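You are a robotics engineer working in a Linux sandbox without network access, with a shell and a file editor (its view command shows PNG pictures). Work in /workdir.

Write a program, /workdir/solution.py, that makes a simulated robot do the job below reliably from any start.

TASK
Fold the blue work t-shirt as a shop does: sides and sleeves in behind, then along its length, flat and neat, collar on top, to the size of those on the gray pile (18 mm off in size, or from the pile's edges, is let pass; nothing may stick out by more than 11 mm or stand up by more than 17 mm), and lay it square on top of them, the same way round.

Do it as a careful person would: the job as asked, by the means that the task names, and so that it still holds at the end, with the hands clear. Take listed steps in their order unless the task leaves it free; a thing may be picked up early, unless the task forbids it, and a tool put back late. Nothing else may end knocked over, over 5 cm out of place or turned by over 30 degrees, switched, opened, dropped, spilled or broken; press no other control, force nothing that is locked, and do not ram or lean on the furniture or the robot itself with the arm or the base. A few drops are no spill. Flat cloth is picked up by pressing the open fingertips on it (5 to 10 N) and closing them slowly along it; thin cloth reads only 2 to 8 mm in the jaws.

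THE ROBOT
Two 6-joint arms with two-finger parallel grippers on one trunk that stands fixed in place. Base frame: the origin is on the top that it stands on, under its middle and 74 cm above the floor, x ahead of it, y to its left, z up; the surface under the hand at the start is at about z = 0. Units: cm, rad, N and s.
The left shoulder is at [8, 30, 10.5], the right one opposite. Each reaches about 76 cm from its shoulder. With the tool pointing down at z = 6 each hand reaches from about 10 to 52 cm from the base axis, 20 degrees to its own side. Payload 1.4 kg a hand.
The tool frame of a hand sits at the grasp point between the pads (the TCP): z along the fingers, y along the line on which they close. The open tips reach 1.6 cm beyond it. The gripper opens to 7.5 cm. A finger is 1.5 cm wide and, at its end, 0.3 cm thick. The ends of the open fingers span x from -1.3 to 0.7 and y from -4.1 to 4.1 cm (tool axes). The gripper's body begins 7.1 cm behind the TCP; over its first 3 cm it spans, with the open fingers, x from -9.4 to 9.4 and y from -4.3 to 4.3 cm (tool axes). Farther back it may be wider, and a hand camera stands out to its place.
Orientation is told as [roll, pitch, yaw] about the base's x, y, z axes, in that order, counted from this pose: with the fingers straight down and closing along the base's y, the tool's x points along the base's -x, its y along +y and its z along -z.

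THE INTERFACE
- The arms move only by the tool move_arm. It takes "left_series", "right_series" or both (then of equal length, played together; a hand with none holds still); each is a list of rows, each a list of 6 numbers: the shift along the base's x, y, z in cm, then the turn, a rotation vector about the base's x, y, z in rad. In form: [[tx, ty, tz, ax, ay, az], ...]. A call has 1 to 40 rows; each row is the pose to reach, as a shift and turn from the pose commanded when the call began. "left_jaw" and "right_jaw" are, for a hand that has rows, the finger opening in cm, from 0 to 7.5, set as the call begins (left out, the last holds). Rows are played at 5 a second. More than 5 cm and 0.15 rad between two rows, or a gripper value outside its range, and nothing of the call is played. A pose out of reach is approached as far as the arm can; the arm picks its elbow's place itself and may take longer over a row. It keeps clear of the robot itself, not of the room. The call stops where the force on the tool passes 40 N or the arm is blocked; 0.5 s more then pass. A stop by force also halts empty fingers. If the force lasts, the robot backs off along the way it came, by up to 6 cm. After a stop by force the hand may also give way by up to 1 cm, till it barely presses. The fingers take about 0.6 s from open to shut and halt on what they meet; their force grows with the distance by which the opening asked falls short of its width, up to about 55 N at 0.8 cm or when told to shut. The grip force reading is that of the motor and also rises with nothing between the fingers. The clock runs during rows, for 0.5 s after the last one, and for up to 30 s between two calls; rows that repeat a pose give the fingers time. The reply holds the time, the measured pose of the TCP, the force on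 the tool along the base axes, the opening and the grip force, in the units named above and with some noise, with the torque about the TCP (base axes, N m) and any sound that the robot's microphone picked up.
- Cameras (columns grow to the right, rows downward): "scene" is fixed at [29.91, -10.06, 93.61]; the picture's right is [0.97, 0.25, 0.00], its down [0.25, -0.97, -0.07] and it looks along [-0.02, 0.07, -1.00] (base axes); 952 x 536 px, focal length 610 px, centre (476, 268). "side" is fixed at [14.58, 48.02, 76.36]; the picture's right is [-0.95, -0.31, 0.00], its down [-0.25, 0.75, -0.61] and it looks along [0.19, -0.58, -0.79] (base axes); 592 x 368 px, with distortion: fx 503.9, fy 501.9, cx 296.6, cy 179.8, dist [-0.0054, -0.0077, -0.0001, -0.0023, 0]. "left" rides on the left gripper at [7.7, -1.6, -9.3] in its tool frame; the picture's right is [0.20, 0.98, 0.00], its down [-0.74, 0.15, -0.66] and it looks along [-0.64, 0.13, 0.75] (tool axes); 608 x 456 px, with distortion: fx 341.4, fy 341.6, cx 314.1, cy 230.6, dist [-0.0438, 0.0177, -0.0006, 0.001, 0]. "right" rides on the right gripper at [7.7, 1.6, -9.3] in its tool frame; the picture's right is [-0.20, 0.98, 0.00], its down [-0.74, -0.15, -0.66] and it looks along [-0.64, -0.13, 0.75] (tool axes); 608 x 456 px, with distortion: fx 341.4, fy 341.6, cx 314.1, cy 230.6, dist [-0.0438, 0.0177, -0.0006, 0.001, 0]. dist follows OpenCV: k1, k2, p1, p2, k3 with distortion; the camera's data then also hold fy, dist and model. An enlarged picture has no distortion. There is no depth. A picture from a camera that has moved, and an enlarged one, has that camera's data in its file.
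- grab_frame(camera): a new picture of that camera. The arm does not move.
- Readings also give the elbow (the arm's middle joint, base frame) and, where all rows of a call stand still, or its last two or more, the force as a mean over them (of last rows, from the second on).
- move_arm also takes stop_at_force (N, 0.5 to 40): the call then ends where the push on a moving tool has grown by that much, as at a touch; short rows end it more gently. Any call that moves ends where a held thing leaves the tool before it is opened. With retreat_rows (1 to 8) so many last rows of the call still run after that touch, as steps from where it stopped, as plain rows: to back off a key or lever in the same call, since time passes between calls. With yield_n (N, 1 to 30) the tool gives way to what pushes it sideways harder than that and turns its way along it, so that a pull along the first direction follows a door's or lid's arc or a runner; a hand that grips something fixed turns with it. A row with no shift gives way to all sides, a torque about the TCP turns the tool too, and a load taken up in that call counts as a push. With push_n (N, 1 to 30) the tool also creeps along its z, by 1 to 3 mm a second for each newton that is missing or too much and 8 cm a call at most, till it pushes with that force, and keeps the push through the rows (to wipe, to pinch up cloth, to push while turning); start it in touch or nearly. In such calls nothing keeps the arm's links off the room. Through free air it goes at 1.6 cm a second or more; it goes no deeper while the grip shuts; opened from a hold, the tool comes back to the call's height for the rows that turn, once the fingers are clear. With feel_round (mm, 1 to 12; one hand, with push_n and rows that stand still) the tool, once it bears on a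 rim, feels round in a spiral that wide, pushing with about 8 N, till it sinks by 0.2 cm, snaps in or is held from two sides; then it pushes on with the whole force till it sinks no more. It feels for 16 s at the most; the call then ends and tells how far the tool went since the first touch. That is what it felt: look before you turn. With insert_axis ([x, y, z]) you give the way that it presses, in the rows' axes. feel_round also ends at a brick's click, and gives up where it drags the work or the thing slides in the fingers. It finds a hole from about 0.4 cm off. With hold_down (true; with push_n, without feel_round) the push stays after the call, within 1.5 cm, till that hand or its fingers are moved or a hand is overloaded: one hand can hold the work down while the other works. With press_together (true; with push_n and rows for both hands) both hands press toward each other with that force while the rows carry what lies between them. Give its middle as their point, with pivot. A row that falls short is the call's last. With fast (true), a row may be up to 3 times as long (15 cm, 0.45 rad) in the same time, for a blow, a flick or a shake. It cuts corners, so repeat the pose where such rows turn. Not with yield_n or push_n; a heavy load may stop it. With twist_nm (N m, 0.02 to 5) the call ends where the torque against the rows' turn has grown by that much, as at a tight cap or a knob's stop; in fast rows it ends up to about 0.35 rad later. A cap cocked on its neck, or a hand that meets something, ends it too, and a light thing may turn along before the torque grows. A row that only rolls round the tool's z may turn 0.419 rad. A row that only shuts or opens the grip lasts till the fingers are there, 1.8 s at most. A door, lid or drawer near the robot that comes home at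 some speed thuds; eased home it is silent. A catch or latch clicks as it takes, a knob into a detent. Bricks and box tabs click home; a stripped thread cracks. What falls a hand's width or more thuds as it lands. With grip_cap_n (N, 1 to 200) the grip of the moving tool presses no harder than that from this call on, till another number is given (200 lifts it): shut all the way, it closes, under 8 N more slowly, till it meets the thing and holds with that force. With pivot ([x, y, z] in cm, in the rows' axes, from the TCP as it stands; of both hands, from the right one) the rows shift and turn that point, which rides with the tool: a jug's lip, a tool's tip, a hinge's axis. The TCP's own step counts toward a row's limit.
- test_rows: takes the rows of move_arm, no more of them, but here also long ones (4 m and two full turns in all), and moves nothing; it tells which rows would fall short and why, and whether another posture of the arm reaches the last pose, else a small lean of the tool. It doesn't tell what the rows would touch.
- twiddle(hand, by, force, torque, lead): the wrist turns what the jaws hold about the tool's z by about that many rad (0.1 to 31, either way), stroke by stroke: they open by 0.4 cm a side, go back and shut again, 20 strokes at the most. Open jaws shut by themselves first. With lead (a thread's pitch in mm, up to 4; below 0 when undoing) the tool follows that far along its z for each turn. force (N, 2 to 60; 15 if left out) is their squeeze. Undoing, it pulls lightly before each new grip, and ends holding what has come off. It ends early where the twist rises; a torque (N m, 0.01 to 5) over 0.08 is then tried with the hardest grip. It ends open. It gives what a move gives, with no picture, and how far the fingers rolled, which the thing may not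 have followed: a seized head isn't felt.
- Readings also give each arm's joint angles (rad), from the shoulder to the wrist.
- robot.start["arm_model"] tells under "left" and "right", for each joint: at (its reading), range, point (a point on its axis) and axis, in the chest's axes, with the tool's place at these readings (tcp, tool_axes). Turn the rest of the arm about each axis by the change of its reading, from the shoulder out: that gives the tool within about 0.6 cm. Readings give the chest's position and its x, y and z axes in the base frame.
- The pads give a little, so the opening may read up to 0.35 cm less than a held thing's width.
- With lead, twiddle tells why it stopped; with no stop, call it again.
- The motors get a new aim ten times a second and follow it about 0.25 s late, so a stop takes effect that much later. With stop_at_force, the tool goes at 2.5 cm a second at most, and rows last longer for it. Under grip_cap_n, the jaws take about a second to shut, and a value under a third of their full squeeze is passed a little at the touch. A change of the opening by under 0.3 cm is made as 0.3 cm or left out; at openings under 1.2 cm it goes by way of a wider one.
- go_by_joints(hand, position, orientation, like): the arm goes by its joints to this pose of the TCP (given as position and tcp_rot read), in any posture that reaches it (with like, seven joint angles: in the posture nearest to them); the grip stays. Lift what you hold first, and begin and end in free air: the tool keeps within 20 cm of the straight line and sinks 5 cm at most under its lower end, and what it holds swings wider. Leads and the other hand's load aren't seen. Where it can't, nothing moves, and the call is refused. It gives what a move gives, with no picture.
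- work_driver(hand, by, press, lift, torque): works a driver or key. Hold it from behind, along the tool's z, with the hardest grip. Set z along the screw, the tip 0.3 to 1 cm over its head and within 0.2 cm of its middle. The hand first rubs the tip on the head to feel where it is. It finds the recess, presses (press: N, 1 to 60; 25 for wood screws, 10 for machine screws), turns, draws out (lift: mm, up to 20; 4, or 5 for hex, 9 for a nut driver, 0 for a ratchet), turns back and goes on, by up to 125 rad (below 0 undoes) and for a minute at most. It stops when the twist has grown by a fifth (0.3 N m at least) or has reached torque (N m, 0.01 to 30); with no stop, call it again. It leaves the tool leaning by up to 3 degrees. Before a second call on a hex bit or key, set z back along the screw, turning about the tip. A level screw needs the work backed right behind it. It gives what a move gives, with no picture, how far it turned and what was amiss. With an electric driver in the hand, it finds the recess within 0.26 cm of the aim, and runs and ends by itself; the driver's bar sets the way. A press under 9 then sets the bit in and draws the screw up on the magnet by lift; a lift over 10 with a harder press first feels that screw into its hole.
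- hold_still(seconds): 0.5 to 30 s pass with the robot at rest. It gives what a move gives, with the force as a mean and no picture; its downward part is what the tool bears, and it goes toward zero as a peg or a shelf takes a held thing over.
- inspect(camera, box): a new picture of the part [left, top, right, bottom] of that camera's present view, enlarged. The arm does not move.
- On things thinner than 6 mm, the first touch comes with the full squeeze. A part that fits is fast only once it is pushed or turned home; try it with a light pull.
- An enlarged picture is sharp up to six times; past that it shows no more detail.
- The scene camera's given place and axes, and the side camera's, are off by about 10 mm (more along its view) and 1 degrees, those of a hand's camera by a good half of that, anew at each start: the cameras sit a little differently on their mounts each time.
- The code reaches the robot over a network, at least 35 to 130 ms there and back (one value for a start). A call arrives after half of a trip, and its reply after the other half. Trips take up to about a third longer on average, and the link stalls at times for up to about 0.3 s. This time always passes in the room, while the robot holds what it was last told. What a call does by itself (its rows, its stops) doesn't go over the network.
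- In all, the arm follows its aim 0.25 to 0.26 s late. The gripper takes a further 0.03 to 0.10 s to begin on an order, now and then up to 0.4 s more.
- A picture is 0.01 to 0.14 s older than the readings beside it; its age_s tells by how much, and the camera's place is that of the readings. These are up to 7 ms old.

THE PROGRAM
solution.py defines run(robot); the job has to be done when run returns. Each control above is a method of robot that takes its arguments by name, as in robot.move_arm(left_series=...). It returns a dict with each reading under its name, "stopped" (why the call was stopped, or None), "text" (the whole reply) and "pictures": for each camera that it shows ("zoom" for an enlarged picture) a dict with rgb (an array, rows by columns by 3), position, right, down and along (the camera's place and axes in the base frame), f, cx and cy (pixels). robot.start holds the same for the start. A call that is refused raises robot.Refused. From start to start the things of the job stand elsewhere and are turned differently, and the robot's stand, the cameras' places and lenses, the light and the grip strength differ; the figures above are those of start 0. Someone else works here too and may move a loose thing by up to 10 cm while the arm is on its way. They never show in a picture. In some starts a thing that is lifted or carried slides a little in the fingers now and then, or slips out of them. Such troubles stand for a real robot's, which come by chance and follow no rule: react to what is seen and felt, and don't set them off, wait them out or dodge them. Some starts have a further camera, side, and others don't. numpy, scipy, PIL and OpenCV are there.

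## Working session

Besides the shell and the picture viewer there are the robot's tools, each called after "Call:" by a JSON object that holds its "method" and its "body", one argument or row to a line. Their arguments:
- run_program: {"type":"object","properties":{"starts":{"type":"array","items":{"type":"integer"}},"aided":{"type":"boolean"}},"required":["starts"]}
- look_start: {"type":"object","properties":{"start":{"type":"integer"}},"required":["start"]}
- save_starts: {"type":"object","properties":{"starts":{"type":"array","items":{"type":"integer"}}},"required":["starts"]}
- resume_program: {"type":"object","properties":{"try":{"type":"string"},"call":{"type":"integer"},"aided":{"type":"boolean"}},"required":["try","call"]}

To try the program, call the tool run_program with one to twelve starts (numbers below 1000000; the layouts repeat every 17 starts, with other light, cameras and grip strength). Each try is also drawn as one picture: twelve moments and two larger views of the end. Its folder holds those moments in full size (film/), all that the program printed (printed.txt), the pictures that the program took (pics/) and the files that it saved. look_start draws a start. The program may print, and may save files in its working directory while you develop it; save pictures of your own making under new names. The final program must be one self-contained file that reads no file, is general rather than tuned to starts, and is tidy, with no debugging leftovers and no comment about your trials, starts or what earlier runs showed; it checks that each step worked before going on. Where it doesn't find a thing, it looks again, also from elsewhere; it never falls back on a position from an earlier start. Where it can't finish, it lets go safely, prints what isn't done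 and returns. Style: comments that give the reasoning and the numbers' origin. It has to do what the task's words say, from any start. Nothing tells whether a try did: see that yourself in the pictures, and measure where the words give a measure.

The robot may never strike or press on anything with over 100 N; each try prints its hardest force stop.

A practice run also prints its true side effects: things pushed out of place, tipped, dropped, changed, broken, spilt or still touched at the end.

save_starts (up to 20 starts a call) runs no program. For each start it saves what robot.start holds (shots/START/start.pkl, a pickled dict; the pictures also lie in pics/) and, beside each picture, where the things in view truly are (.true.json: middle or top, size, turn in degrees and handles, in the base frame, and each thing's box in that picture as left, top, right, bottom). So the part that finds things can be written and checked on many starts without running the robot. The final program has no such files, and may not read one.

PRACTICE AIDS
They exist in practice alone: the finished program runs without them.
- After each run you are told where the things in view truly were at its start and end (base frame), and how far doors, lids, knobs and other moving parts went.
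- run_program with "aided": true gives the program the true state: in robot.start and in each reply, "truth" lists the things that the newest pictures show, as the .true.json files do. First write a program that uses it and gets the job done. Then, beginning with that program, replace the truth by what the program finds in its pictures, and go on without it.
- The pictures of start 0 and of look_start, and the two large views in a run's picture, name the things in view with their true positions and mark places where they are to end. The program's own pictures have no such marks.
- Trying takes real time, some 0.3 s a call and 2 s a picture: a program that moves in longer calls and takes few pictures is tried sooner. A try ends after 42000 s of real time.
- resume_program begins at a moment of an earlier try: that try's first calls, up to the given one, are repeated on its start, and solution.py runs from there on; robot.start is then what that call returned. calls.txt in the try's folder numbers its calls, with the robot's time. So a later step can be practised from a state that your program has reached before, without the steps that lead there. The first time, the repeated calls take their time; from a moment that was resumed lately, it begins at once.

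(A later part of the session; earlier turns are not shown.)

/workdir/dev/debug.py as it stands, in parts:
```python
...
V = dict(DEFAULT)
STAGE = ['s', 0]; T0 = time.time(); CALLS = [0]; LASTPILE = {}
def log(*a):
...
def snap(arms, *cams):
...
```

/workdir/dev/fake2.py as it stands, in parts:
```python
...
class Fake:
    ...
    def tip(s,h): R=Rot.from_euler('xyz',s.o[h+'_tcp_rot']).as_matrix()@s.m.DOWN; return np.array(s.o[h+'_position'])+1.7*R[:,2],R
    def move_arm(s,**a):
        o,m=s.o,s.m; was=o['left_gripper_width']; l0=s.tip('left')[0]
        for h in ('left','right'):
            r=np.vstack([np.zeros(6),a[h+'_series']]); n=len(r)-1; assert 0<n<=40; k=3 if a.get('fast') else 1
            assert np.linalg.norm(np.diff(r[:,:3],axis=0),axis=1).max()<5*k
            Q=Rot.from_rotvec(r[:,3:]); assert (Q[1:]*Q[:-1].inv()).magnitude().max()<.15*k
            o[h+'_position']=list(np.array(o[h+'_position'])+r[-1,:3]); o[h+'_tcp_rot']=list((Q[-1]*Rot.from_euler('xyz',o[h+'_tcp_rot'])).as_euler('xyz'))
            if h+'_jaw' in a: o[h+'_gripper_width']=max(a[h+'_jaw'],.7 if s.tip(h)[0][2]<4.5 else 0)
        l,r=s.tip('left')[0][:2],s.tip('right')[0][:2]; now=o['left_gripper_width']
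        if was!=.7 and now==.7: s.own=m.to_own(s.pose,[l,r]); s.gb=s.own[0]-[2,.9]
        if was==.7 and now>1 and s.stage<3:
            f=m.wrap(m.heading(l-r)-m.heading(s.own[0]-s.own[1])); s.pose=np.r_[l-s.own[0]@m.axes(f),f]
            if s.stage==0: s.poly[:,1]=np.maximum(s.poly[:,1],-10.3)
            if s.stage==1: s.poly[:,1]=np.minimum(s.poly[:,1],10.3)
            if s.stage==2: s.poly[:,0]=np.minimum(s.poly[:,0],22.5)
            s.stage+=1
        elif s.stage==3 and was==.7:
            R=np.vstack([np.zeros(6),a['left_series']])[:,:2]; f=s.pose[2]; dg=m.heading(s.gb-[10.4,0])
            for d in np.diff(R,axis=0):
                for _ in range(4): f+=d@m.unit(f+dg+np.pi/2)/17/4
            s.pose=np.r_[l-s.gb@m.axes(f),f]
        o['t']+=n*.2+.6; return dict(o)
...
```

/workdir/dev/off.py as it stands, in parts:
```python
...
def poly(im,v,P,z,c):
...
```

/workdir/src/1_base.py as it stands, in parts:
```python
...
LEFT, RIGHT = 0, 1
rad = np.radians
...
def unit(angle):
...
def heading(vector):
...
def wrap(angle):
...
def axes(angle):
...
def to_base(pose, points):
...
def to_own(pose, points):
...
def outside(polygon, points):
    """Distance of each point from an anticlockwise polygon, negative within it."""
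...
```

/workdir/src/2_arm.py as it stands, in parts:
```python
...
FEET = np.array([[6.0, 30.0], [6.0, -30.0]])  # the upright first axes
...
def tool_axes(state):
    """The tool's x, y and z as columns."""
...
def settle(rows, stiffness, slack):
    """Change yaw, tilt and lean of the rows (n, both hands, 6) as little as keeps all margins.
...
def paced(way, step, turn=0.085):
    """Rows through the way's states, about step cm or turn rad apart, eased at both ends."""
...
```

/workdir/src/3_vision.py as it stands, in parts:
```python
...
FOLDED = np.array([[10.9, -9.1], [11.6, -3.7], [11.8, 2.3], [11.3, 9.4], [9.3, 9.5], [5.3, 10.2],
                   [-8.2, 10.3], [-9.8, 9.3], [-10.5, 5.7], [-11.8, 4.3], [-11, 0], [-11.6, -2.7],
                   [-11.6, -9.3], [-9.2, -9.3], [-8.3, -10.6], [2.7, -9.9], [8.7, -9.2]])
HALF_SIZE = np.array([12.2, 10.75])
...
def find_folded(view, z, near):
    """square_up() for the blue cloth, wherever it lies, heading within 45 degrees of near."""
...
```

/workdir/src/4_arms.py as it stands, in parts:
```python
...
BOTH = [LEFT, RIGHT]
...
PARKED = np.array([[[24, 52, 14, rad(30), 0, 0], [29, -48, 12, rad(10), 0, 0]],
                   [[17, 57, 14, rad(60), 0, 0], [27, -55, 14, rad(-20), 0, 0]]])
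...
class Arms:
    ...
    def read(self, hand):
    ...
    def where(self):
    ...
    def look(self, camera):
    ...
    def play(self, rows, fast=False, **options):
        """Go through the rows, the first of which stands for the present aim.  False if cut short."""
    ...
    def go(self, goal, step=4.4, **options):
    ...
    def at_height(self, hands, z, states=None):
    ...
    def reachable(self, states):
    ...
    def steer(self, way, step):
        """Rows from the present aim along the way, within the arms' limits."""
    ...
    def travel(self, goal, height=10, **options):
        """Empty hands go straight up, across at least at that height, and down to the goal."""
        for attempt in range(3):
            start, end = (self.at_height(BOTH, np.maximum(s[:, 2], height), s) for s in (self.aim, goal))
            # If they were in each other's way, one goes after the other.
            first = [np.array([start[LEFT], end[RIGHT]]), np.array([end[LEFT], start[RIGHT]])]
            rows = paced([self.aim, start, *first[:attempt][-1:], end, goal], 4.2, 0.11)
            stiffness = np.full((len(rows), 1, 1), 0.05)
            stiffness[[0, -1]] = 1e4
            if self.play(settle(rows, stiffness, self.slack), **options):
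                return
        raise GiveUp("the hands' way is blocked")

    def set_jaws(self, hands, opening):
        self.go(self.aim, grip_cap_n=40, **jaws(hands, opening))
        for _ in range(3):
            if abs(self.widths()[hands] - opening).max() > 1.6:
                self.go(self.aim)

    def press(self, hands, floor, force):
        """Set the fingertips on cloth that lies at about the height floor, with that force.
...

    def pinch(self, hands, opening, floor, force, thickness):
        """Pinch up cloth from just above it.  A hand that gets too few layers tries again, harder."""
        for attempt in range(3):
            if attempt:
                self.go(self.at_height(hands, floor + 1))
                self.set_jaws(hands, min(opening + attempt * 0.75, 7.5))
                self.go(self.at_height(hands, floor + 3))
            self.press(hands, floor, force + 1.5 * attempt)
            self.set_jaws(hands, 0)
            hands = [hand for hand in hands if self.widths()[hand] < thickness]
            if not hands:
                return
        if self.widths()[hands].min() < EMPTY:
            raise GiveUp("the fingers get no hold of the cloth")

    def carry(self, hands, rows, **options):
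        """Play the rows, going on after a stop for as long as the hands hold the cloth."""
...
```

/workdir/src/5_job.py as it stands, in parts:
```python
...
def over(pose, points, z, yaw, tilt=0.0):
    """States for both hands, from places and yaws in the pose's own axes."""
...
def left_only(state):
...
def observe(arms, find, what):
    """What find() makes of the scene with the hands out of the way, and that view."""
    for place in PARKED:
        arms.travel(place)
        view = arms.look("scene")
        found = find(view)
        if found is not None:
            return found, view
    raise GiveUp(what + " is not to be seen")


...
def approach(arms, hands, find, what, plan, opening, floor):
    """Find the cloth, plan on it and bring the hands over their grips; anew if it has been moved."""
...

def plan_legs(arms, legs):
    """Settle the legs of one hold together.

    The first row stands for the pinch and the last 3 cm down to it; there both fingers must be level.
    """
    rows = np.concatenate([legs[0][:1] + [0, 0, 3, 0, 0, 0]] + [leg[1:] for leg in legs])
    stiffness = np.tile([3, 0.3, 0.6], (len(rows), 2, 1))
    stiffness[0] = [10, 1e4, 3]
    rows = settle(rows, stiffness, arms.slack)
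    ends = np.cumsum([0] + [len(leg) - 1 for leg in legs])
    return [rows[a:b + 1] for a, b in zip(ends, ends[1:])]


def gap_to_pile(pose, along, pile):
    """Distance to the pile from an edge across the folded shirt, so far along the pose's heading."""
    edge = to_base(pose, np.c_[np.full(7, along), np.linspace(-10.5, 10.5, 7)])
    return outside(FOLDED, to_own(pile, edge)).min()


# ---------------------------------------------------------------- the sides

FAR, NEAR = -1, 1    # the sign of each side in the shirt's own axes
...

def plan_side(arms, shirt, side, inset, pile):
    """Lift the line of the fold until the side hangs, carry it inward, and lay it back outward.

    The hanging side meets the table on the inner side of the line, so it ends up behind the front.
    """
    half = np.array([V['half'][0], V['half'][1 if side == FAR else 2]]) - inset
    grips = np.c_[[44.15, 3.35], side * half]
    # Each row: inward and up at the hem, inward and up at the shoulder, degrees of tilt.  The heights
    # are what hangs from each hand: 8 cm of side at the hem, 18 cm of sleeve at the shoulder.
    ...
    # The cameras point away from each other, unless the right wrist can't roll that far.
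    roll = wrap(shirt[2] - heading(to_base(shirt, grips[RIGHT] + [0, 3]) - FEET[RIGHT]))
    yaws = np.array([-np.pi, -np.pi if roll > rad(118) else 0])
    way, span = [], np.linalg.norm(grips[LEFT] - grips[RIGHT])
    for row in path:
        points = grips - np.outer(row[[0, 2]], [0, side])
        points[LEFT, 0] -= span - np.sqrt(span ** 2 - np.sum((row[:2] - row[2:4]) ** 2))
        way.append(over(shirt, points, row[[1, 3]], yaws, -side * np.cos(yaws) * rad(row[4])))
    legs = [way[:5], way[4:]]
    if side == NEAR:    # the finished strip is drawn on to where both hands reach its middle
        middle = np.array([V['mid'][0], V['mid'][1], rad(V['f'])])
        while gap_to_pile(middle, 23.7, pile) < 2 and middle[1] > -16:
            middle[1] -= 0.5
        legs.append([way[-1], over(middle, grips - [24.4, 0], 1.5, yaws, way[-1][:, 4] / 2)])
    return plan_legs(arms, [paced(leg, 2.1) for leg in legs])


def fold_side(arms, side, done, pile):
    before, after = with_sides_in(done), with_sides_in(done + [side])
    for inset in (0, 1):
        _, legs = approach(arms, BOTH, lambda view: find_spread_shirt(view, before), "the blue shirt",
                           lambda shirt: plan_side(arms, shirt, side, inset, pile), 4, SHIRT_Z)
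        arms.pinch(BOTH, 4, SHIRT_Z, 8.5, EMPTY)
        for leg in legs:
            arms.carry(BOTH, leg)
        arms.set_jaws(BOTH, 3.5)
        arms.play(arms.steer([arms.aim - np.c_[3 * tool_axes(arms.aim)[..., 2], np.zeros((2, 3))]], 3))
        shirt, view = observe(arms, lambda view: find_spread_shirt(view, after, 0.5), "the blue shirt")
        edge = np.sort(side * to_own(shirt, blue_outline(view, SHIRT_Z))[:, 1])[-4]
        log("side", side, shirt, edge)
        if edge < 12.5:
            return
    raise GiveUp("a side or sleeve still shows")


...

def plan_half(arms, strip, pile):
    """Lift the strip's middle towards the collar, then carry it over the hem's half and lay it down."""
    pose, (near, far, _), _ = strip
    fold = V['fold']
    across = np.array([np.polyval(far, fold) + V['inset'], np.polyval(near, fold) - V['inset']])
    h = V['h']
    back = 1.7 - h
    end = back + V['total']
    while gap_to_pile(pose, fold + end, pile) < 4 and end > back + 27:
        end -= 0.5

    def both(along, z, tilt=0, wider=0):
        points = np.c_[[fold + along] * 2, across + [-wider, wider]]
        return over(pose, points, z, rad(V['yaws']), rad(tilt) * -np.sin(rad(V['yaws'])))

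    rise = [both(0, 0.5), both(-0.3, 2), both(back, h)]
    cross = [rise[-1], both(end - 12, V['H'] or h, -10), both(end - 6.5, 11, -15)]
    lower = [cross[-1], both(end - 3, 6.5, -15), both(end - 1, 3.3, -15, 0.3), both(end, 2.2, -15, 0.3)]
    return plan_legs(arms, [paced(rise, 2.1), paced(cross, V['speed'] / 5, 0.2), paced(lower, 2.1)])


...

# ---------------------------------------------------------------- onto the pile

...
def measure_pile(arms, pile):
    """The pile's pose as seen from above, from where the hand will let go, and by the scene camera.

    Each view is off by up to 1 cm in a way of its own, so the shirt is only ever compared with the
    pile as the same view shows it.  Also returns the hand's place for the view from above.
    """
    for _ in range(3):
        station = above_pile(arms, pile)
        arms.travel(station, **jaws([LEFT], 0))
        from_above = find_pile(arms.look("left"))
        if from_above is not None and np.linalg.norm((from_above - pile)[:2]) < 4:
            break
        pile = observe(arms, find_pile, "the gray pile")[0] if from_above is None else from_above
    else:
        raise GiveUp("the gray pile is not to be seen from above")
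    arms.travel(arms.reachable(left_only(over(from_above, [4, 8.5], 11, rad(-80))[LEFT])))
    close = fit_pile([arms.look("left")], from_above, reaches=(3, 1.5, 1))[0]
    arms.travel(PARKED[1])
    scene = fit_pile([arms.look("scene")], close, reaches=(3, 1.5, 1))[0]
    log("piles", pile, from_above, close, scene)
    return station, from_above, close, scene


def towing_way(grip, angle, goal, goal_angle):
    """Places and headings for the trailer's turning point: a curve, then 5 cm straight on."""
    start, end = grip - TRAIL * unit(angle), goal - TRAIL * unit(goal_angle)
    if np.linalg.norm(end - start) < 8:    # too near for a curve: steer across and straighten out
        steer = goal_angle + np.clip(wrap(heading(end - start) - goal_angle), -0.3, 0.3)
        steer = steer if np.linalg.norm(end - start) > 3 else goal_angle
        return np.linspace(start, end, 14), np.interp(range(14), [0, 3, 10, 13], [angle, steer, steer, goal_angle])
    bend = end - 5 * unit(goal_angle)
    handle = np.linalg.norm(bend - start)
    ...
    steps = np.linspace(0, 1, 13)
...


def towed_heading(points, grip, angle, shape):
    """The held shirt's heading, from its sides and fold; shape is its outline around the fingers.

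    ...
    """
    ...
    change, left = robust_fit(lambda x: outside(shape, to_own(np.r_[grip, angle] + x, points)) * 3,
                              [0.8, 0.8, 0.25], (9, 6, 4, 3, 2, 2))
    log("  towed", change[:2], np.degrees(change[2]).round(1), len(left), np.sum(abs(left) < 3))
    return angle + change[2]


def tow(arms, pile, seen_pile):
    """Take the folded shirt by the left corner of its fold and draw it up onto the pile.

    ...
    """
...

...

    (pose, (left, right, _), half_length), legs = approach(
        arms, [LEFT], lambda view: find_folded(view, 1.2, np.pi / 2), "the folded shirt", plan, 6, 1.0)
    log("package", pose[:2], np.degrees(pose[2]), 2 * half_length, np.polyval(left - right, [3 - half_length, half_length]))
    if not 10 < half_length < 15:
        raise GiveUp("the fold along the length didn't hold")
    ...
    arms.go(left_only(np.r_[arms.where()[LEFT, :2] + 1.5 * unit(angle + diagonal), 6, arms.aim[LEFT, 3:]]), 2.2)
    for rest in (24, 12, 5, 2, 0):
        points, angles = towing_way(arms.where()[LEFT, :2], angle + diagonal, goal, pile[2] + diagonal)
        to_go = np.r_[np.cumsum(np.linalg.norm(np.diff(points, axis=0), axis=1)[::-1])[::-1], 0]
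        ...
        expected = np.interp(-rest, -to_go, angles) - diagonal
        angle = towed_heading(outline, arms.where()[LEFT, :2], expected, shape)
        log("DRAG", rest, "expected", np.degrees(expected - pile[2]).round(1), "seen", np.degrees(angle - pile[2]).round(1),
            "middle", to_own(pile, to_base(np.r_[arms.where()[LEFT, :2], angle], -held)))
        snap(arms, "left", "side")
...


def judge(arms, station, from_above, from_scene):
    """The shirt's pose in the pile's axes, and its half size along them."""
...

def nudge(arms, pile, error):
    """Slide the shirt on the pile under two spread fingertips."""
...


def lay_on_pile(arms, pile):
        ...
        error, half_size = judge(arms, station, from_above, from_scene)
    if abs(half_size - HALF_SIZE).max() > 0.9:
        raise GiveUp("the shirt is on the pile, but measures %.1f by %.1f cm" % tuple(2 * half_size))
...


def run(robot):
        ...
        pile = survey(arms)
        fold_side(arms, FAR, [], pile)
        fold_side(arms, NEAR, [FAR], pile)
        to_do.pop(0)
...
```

```bash
cd /workdir; python3 - <<'E'
s=open('src/5_job.py').read()
# parking within reach
s=s.replace('''        arms.travel(place)
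        view = arms.look("scene")''','''        arms.travel(arms.reachable(place))
        view = arms.look("scene")''')
s=s.replace('arms.travel(PARKED[1]','arms.travel(arms.reachable(PARKED[1])')
# no drag after the near side
a=s.index('    legs = [way[:5], way[4:]]'); b=s.index('def fold_side')
s=s[:a]+'''    return plan_legs(arms, [paced(way[:5], 2.1), paced(way[4:], 2.1)])


'''+s[b:]
s=s.replace('def plan_side(arms, shirt, side, inset, pile)','def plan_side(arms, shirt, side, inset)').replace('plan_side(arms, shirt, side, inset, pile)','plan_side(arms, shirt, side, inset)')
s=s.replace('def fold_side(arms, side, done, pile)','def fold_side(arms, side, done)').replace('[], pile)','[])').replace('[FAR], pile)','[FAR])')
a=s.index('def gap_to_pile'); b=s.index('# ---------------------------------------------------------------- the sides')
s=s[:a]+'''def slide(arms, hands, z, near, places, yaws, way):
    """Slide the shirt over the table under spread fingertips, through the poses that way() gives.

    Cloth grips cloth better than it grips the table, so all layers go along.
    """
    def plan(found):
        poses = np.array([found[0], *way(found[0])])
        rows = [over(pose, places, z, yaws) for a, b in zip(poses, poses[1:]) for pose in np.linspace(a, b, 6)]
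        return plan_legs(arms, [paced([row if hands == BOTH else left_only(row[LEFT]) for row in rows], 2.0, 0.07)], True)

    _, (rows,) = approach(arms, hands, lambda view: find_folded(view, z, near), "the blue shirt", plan, 7.5, z)
    arms.press(hands, z, V['force'])
    here = arms.where()
    for hand in hands:
        give = np.linalg.norm(rows[:, hand, :2] - FEET[hand], axis=1)
        rows[:, hand, 2] = here[hand, 2] - V['force'] * give / 225
    arms.play(rows)
    snap(arms, "scene")
    arms.go(arms.at_height(hands, z + 4), 2.2)


'''+s[b:]
s=s.replace('def plan_legs(arms, legs):','def plan_legs(arms, legs, level=False):').replace("np.tile([3, 0.3, 0.6], (len(rows), 2, 1))","np.tile([3, 1e4, 0.6] if level else [3, 0.3, 0.6], (len(rows), 2, 1))")
a=s.index('def plan_half'); b=s.index('# ---------------------------------------------------------------- onto the pile')
s=s[:a]+'''def turn_strip(arms, pile):
    """Turn the strip to point away from the robot, so that the hands can work side by side."""
    goal = np.r_[np.array([V['neck'], -6 if pile[1] > 30 else -10]) + 23.3 * unit(rad(V['f'])), rad(V['f'])]

    def way(pose):    # the collar passes outside the right arm's foot
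        return [[max(goal[0], 33), (pose[1] + goal[1]) / 2, (pose[2] + goal[2]) / 2], goal]

    slide(arms, BOTH, 0.6, np.pi / 2, [[15, 0], [-10, 0]], rad([-110, 10]), way)


def abreast(strip, at, inset, along_edge=False):
    """A function that gives both hands' states, so far on from a hold across the strip."""
    pose, (left, right, _), _ = strip
    across = np.array([np.polyval(left, at) - inset, np.polyval(right, at) + inset])

    def both(on, z, tilt=0, wider=0):
        points = np.c_[[at + on] * 2, across + [wider, -wider]]
        if along_edge:
            return over(pose, points, z, 0) + [0, 0, 0, 0, 0, rad(tilt)]
        return over(pose, points, z, rad([-90, 90]), rad([tilt, -tilt])) + [0, 0, 0, 0, 0, rad(14)]
    return both


def hold_across(arms, plan, opening, thickness, inward=0, fast=None):
    strip, legs = approach(arms, BOTH, lambda view: find_folded(view, 0.6, 0.2), "the narrowed shirt", plan, opening, 0.5)
    log("strip", strip[0], 2 * strip[2], strip[1])
    arms.pinch(BOTH, opening, 0.5, 8, thickness, inward * np.outer([-1, 1], unit(strip[0][2] + np.pi / 2)))
    for number, leg in enumerate(legs):
        arms.carry(BOTH, leg, fast=number == fast)
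        snap(arms, "scene", "side", "left", "right")
    arms.set_jaws(BOTH, 4)
    arms.play(arms.steer([arms.aim - np.c_[3 * tool_axes(arms.aim)[..., 2], np.zeros((2, 3))]], 3))


def plan_tuck(arms, strip):
    p = V['p']
    both = abreast(strip, strip[2] - p, V['inset'])
    short = np.array([[0, .4], [1, 3.5], [3, 6.5], [6, 8.7], [10.2, 9.2], [9.2, 5.7], [5, 4.5], [1.5, 3.2], [-1.5, 2.2], [-3, 1.8]])
    long = np.array([[0, .4], [2, 6], [6, 12], [11, 16.5], [15, 17.5], [14, 15.5], [7, 12], [2, 7], [-2, 3], [-4, 1.8]])
    path = short + (p - V['open1'] / 2 - 6.2) / 9.8 * (long - short)
    way = [both(-back, z, -tilt) for (back, z), tilt in zip(path, [0, 0, 0, 6, 15, 20, 20, 15, 10, 5])]
    return plan_legs(arms, [paced(way[:5], 2.1), paced(way[4:], 2.1)])


def plan_roll(arms, strip):
    both, h = abreast(strip, 25.3 - strip[2], V['inset']), V['h']
    rise = [both(0, 0.5), both(1, 6, 0), both(4.5, h - 2, 8), both(23 - h, h, 15)]
    lower = [rise[-1], both(17, h - 1, 20), both(21.5, 8, 25), both(23, 4, 25), both(24, 2.2, 25, 0.3)]
    return plan_legs(arms, [paced(rise, 2.1), paced(lower, 2.1)])


def plan_tent(arms, strip):
    both, h = abreast(strip, 0.8, V['inset']), V['h']
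    end = 34.7 - h
    rise = [both(0, 0.5), both(-0.3, 2), both(1.7 - h, h)]
    cross = [rise[-1], both(end - 12, h, 5), both(end - 6.5, 11, 10)]
    lower = [cross[-1], both(end - 3, 6.5, 12), both(end - 1, 3.3, 12, 0.3), both(end, 2.2, 12, 0.3)]
    return plan_legs(arms, [paced(rise, 2.1), paced(cross, 10.4, 0.2), paced(lower, 2.1)])


def plan_book(arms, strip):
    s, h, along = V['s'], V['h'], V['along']
    both = abreast(strip, s + 1.4 - strip[2], 2.6 if along else V['inset'], along)
    gathered, narrow = (0, -V['open2'] / 2 + 0.3) if along else (V['open2'] / 2 - 0.3, 0)
    fold = 2 * strip[2] - 1.4
    end = 2 * fold - 47.3
    tilt = V['tilt']
    if fold > 42:
        end = 13
        rise = [both(0, 0.5), both(2, 12, 10), both(6, 30, 45), both(10, 45, 70)]
        turn = [rise[-1], both(11, 42, 65), both(25, 33, 55), both(end + 44.5 - s - h, h, 30)]
        legs = [paced(rise, 3.5), paced(turn, 3.5)]
    else:
        turn = [both(0, 0.5, 0, narrow), both(0.5, 3, 0, narrow), both(0.75 * h, h, 0, narrow), both(end + 49.5 - 2 * s - 2 * gathered - h, h, 30, narrow)]
        legs = [paced(turn, 2.6)]
    free = 23.7 - s - gathered
    close = [turn[-1], both(end + free - np.sqrt(free ** 2 - 11 ** 2) + 3.5, 12, 20, narrow)]
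    down = [close[-1], both(end + 2.2, 7, (20 + tilt) / 2, narrow), both(end + 0.5, 4.2, tilt, narrow), both(end, 2.0, tilt, narrow + 0.3)]
    legs = plan_legs(arms, legs + [paced(close, 2.1), paced(down, 1.8)])
    if along:
        legs[0][0, :, :2] = both(0, 0)[:, :2]
    return legs


def fold_length(arms, pile):
    turn_strip(arms, pile)
    mode = V['mode']
    if mode in ("roll", "book"):
        STAGE[:] = ['g', 0]
        hold_across(arms, lambda strip: plan_tuck(arms, strip), V['open1'], 0.3)
    STAGE[:] = ['h', 0]
    if mode == "roll":
        hold_across(arms, lambda strip: plan_roll(arms, strip), 6, 0.3)
    elif mode == "tent":
        hold_across(arms, lambda strip: plan_tent(arms, strip), 6, 0.3, fast=1)
    else:
        hold_across(arms, lambda strip: plan_book(arms, strip), V['open2'], 0.3, V['along'] * (V['open2'] / 2 - 0.3))


'''+s[b:]
# towing
s=s.replace("np.clip(wrap(heading(end - start) - goal_angle), -0.3, 0.3)","np.clip(wrap(heading(end - start) - goal_angle), -0.12, 0.12)")
s=s.replace("        return np.linspace(start, end, 14)","        end = start + max((end - start) @ unit(steer), 0.1) * unit(steer)\n        return np.linspace(start, end, 14)")
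s=s.replace("[0.8, 0.8, 0.25], (9, 6, 4, 3, 2, 2))","[1.5, 1.5, 0.25], (9, 6, 4, 3, 2, 2))").replace("    return angle + change[2]\n","    return change[:2], angle + change[2]\n")
s=s.replace("for rest in (24, 12, 5, 2, 0):","offset = np.zeros(2)\n    for rest in (22, 12, 5, 0):").replace("angle + diagonal, goal, pile[2] + diagonal)","angle + diagonal, goal - offset, pile[2] + diagonal)")
s=s.replace("        angle = towed_heading(","        offset, angle = towed_heading(").replace("np.r_[arms.where()[LEFT, :2], angle], -held)","np.r_[arms.where()[LEFT, :2] + offset, angle], -held)")
s=s.replace("find_folded(view, 1.2, np.pi / 2)","find_folded(view, 1.2, near)").replace("def tow(arms, pile, seen_pile)","def tow(arms, pile, seen_pile, near)").replace("not 10 < half_length < 15","not 10 < half_length < 16")
a=s.index('def nudge'); b=s.index('    if abs(half_size - HALF_SIZE).max()')
s=s[:a]+'''def towing_start(pile):
    """Where the shirt lies best: as straight behind its goal as the left arm's foot allows."""
    for bend in rad(np.arange(0, 60, 2)):
        for distance in range(26, 45):
            pose = np.r_[to_base(pile, -5 * unit(rad(42)) - (distance - 5) * unit(rad(42) + bend)), pile[2] + 1.6 * bend]
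            if outside(FOLDED, to_own(pile, to_base(pose, FOLDED * 1.1))).min() > 3:
                break
        if pose[0] > 26:
            break
    return pose


def lay_on_pile(arms, pile):
    station, from_above, pile, from_scene = measure_pile(arms, pile)
    start = towing_start(pile)
    if V['slide']:
        slide(arms, [LEFT], 1.2, 0.2, [[0, 0], [0, 0]], rad(-90), lambda pose: [start])
    log("start", start)
    tow(arms, pile, from_scene, start[2] if V['slide'] else 0.2)
    error, half_size = judge(arms, station, from_above, from_scene)
'''+s[b:]
open('src/5_job.py','w').write(s)
s=open('src/4_arms.py').read()
s=s.replace("def pinch(self, hands, opening, floor, force, thickness):","def pinch(self, hands, opening, floor, force, thickness, shift=np.zeros((2, 2))):")
s=s.replace("            self.set_jaws(hands, 0)\n","            self.set_jaws(hands, 0, shift * (attempt == 0))\n")
s=s.replace('''    def set_jaws(self, hands, opening):
        self.go(self.aim, grip_cap_n=40''','''    def set_jaws(self, hands, opening, shift=np.zeros((2, 2))):
        self.go(self.aim + np.c_[shift, np.zeros((2, 4))], 0.45, grip_cap_n=40''')
s=s.replace('''            if self.play(settle(rows, stiffness, self.slack), **options):
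                return
''','''            self.play(settle(rows, stiffness, self.slack), **options)
            if abs((self.aim - goal) * [1, 1, 1, 8, 8, 8]).max() < 1:
                return
''')
open('src/4_arms.py','w').write(s)
# fake: rigid follow, folds by stage
s=open('dev/fake2.py').read()
a=s.index("        if was!=.7 and now==.7"); b=s.index("        elif s.stage==3 and was==.7:")
s=s[:a]+'''        st=m.STAGE[0]; low=s.tip('left')[0][2]<1
        if now>7 and low and l0[2]<1 and n>3:
            f=s.pose[2]+(m.wrap(m.heading(l-r)-m.heading(l0[:2]-r0[:2])) if st=='c' else a['left_series'][-1][5]); s.pose=np.r_[l-m.to_own(s.pose,l0[:2])@m.axes(f),f]
        if was!=.7 and now==.7: s.own=m.to_own(s.pose,[l,r]); s.gb=s.own[0]-[2,.9]
        if was==.7 and now>1 and s.stage<3:
            f=m.wrap(m.heading(l-r)-m.heading(s.own[0]-s.own[1])); s.pose=np.r_[l-(s.own[0]-[2.5*(st in 'gh')*np.sign(s.own[0,0]-10),0])@m.axes(f),f]
            if st=='a': s.poly[:,1]=np.maximum(s.poly[:,1],-10.3)
            if st=='b': s.poly[:,1]=np.minimum(s.poly[:,1],10.3); s.stage=1
            if st=='g': s.poly[:,0]=np.minimum(s.poly[:,0],s.own[0,0])
            if st=='h': s.poly[:,0]=np.minimum(s.poly[:,0],22.5); s.stage=3
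'''+s[b:]
s=s.replace("l0=s.tip('left')[0]","l0=s.tip('left')[0]; r0=s.tip('right')[0]")
open('dev/fake2.py','w').write(s)
E
cat > /tmp/mk.py <<'E'
import sys; sys.path.insert(0,'/workdir/dev'); from mk2 import mk
D=dict(half=(9.6,10.2,10.7),f=10,neck=12,inset=1.9,mode='book',p=18,open1=5.5,open2=4.5,s=3.6,along=0,h=17,tilt=0,corner=(1.4,1.8),zd=8.5,force=6,slide=1)
N=(9.6,9.7,10.2)
mk(D,{
0:dict(),
1:dict(h=21,tilt=-15,slide=0),
2:dict(h=13,tilt=15,p=16.5,force=9),
3:dict(p=18,s=4.5,open2=6,tilt=-15),
4:dict(along=1,force=4),
5:dict(along=1,h=21,tilt=20,slide=0,p=19),
7:dict(mode='roll',p=10,h=13.5,neck=10,half=N),
8:dict(mode='roll',p=10,h=15.5,neck=10,half=N,force=4),
9:dict(mode='roll',p=9,h=12,neck=10,half=N,force=9),
10:dict(mode='tent',h=15.5,neck=15,half=N,slide=0),
12:dict(mode='tent',h=16.5,neck=15,half=N,force=4),
14:dict(mode='lift',neck=15,h=18),
})
E
python3 /tmp/mk.py; timeout 550 python3 dev/fake2.py 0 1 2 3 4 5 7 8 9 10 12 14 6 2>&1 | tail -70
```

```text
[0, 1, 2, 3, 4, 5, 7, 8, 9, 10, 12, 14]
Done: the folded shirt lies on the pile.
0 t 182 cpu 12.1 
    [45] c go<slide<turn_strip n=4 t=68.7 real=9 !! margin -0.06 at 4:0 
    [46] g travel<observe<approach n=23 t=73.9 real=9 !! margin -0.04 at 0:0 JUDGE both [ 0.83 -0.12] 0.9 size [25.09 20.89]
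Done: the folded shirt lies on the pile.
1 t 171 cpu 10.5 
    [45] c go<slide<turn_strip n=4 t=68.3 real=7 !! margin -0.06 at 4:0 
    [46] g travel<observe<approach n=23 t=73.5 real=7 !! margin -0.04 at 0:0 
    [97] d go<tow<g n=4 t=145.2 real=12 !! margin -0.09 at 4:1 
    [98] d carry<tow<g n=15 t=148.8 real=12 !! margin -0.05 at 0:1 JUDGE both [ 0.67 -0.08] 0.1 size [24.53 20.87]
Done: the folded shirt lies on the pile.
2 t 187 cpu 10.3 
    [45] c go<slide<turn_strip n=4 t=69.5 real=5 !! margin -0.06 at 4:0 
    [46] g travel<observe<approach n=23 t=74.7 real=6 !! margin -0.04 at 0:0 JUDGE both [0.64 0.05] 0.9 size [24.68 21.11]
Done: the folded shirt lies on the pile.
3 t 184 cpu 11.8 
    [45] c go<slide<turn_strip n=4 t=71.1 real=7 !! margin -0.07 at 4:0 
    [46] g travel<observe<approach n=23 t=76.3 real=7 !! margin -0.06 at 0:0 JUDGE both [0.78 0.02] 0.4 size [24.84 20.84]
Done: the folded shirt lies on the pile.
4 t 181 cpu 10.5 
    [45] c go<slide<turn_strip n=3 t=68.9 real=5 !! margin -0.06 at 3:0 
    [46] g travel<observe<approach n=23 t=74.1 real=6 !! margin -0.04 at 0:0 JUDGE both [ 0.89 -0.19] 0.8 size [25.14 20.9 ]
Done: the folded shirt lies on the pile.
5 t 169 cpu 10.3 
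    [45] c go<slide<turn_strip n=4 t=68.7 real=6 !! margin -0.06 at 4:0 
    [46] g travel<observe<approach n=23 t=73.9 real=6 !! margin -0.04 at 0:0 
    [97] d go<tow<g n=4 t=142.8 real=9 !! margin -0.03 at 4:1 
    [98] d carry<tow<g n=16 t=146.6 real=10 !! margin -0.02 at 0:1 JUDGE both [ 1.22 -0.35] 0.8 size [25.11 21.11]
Done: the folded shirt lies on the pile.
7 t 180 cpu 10.9 
    [45] c go<slide<turn_strip n=4 t=69.5 real=6 !! margin -0.03 at 4:14 
    [46] g travel<observe<approach n=23 t=74.7 real=6 !! margin -0.02 at 0:14 JUDGE both [0.57 0.05] 0.3 size [24.51 20.84]
Done: the folded shirt lies on the pile.
8 t 179 cpu 11.2 
    [45] c go<slide<turn_strip n=3 t=69.1 real=6 !! margin -0.03 at 3:14 
    [46] g travel<observe<approach n=23 t=74.3 real=6 !! margin -0.02 at 0:14 JUDGE both [0.55 0.03] 0.1 size [24.46 20.83]
Done: the folded shirt lies on the pile.
9 t 177 cpu 10.9 
    [45] c go<slide<turn_strip n=4 t=68.5 real=5 !! margin -0.03 at 4:14 
    [46] g travel<observe<approach n=23 t=73.7 real=6 !! margin -0.02 at 0:14 JUDGE both [ 0.62 -0.07] 0.9 size [24.77 21.03]
Done: the folded shirt lies on the pile.
10 t 151 cpu 10.4 
    [45] c go<slide<turn_strip n=4 t=69.1 real=6 !! margin -0.08 at 4:0 
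    [46] h travel<observe<approach n=23 t=74.3 real=6 !! margin -0.06 at 0:0 
    [80] d go<tow<g n=4 t=122.2 real=10 !! margin -0.07 at 4:0 
    [81] d carry<tow<g n=26 t=128.0 real=10 !! margin -0.05 at 0:0 JUDGE both [1.12 0.07] 1.0 size [25.   22.31]
Done: the folded shirt lies on the pile.
12 t 160 cpu 9.7 
    [45] c go<slide<turn_strip n=3 t=69.1 real=5 !! margin -0.08 at 3:0 
    [46] h travel<observe<approach n=23 t=74.3 real=6 !! margin -0.06 at 0:0 JUDGE both [ 0.71 -0.16] 0.6 size [24.68 21.08]
Done: the folded shirt lies on the pile.
14 t 166 cpu 10.0 
    [45] c go<slide<turn_strip n=4 t=68.5 real=6 !! margin -0.08 at 4:0 
    [46] h travel<observe<approach n=23 t=73.7 real=6 !! margin -0.06 at 0:0 JUDGE both [ 0.86 -0.16] 1.2 size [25.2  21.05]
Done: the folded shirt lies on the pile.
6 t 192 cpu 10.7 
    [45] c go<slide<turn_strip n=4 t=71.3 real=6 !! margin -0.07 at 4:0 
    [46] g travel<observe<approach n=23 t=76.5 real=6 !! margin -0.06 at 0:0 
    [124] e travel<judge<g n=12 t=190.0 real=11 !! margin -0.06 at 3:1 JUDGE both [4.16 1.32] 2.6 size [30.23 24.39]
```

```bash
cd /workdir; ls; wc -l src/*.py dev/*.py; cat /tmp/mk.py
```

```text
dev
old
pics
runs
shots
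solution.py
src
start0
    69 src/1_base.py
   161 src/2_arm.py
   321 src/3_vision.py
   156 src/4_arms.py
   431 src/5_job.py
   104 dev/base0.py
   143 dev/base1.py
   179 dev/base2.py
   234 dev/base3.py
   249 dev/base4.py
    52 dev/c6.py
    72 dev/c7.py
    56 dev/debug.py
    28 dev/e1.py
    19 dev/e2.py
    77 dev/e3.py
   107 dev/e4.py
    17 dev/e5.py
    67 dev/e6.py
   100 dev/e7.py
    39 dev/fake.py
    54 dev/fake2.py
    35 dev/kin.py
     7 dev/mk.py
     7 dev/mk2.py
    14 dev/mont.py
    44 dev/off.py
    19 dev/p1.py
    32 dev/p2.py
    14 dev/pinchlog.py
    16 dev/pk.py
    51 dev/pnp.py
    42 dev/pnp2.py
    20 dev/reg.py
    20 dev/stops.py
    13 dev/top.py
    14 dev/top2.py
    13 dev/tr.py
    18 dev/tr2.py
    21 dev/vis0.py
  3135 total
import sys; sys.path.insert(0,'/workdir/dev'); from mk2 import mk
D=dict(half=(9.6,10.2,10.7),f=10,neck=12,inset=1.9,mode='book',p=18,open1=5.5,open2=4.5,s=3.6,along=0,h=17,tilt=0,corner=(1.4,1.8),zd=8.5,force=6,slide=1)
N=(9.6,9.7,10.2)
mk(D,{
0:dict(),
1:dict(h=21,tilt=-15,slide=0),
2:dict(h=13,tilt=15,p=16.5,force=9),
3:dict(p=18,s=4.5,open2=6,tilt=-15),
4:dict(along=1,force=4),
5:dict(along=1,h=21,tilt=20,slide=0,p=19),
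7:dict(mode='roll',p=10,h=13.5,neck=10,half=N),
8:dict(mode='roll',p=10,h=15.5,neck=10,half=N,force=4),
9:dict(mode='roll',p=9,h=12,neck=10,half=N,force=9),
10:dict(mode='tent',h=15.5,neck=15,half=N,slide=0),
12:dict(mode='tent',h=16.5,neck=15,half=N,force=4),
14:dict(mode='lift',neck=15,h=18),
})
```

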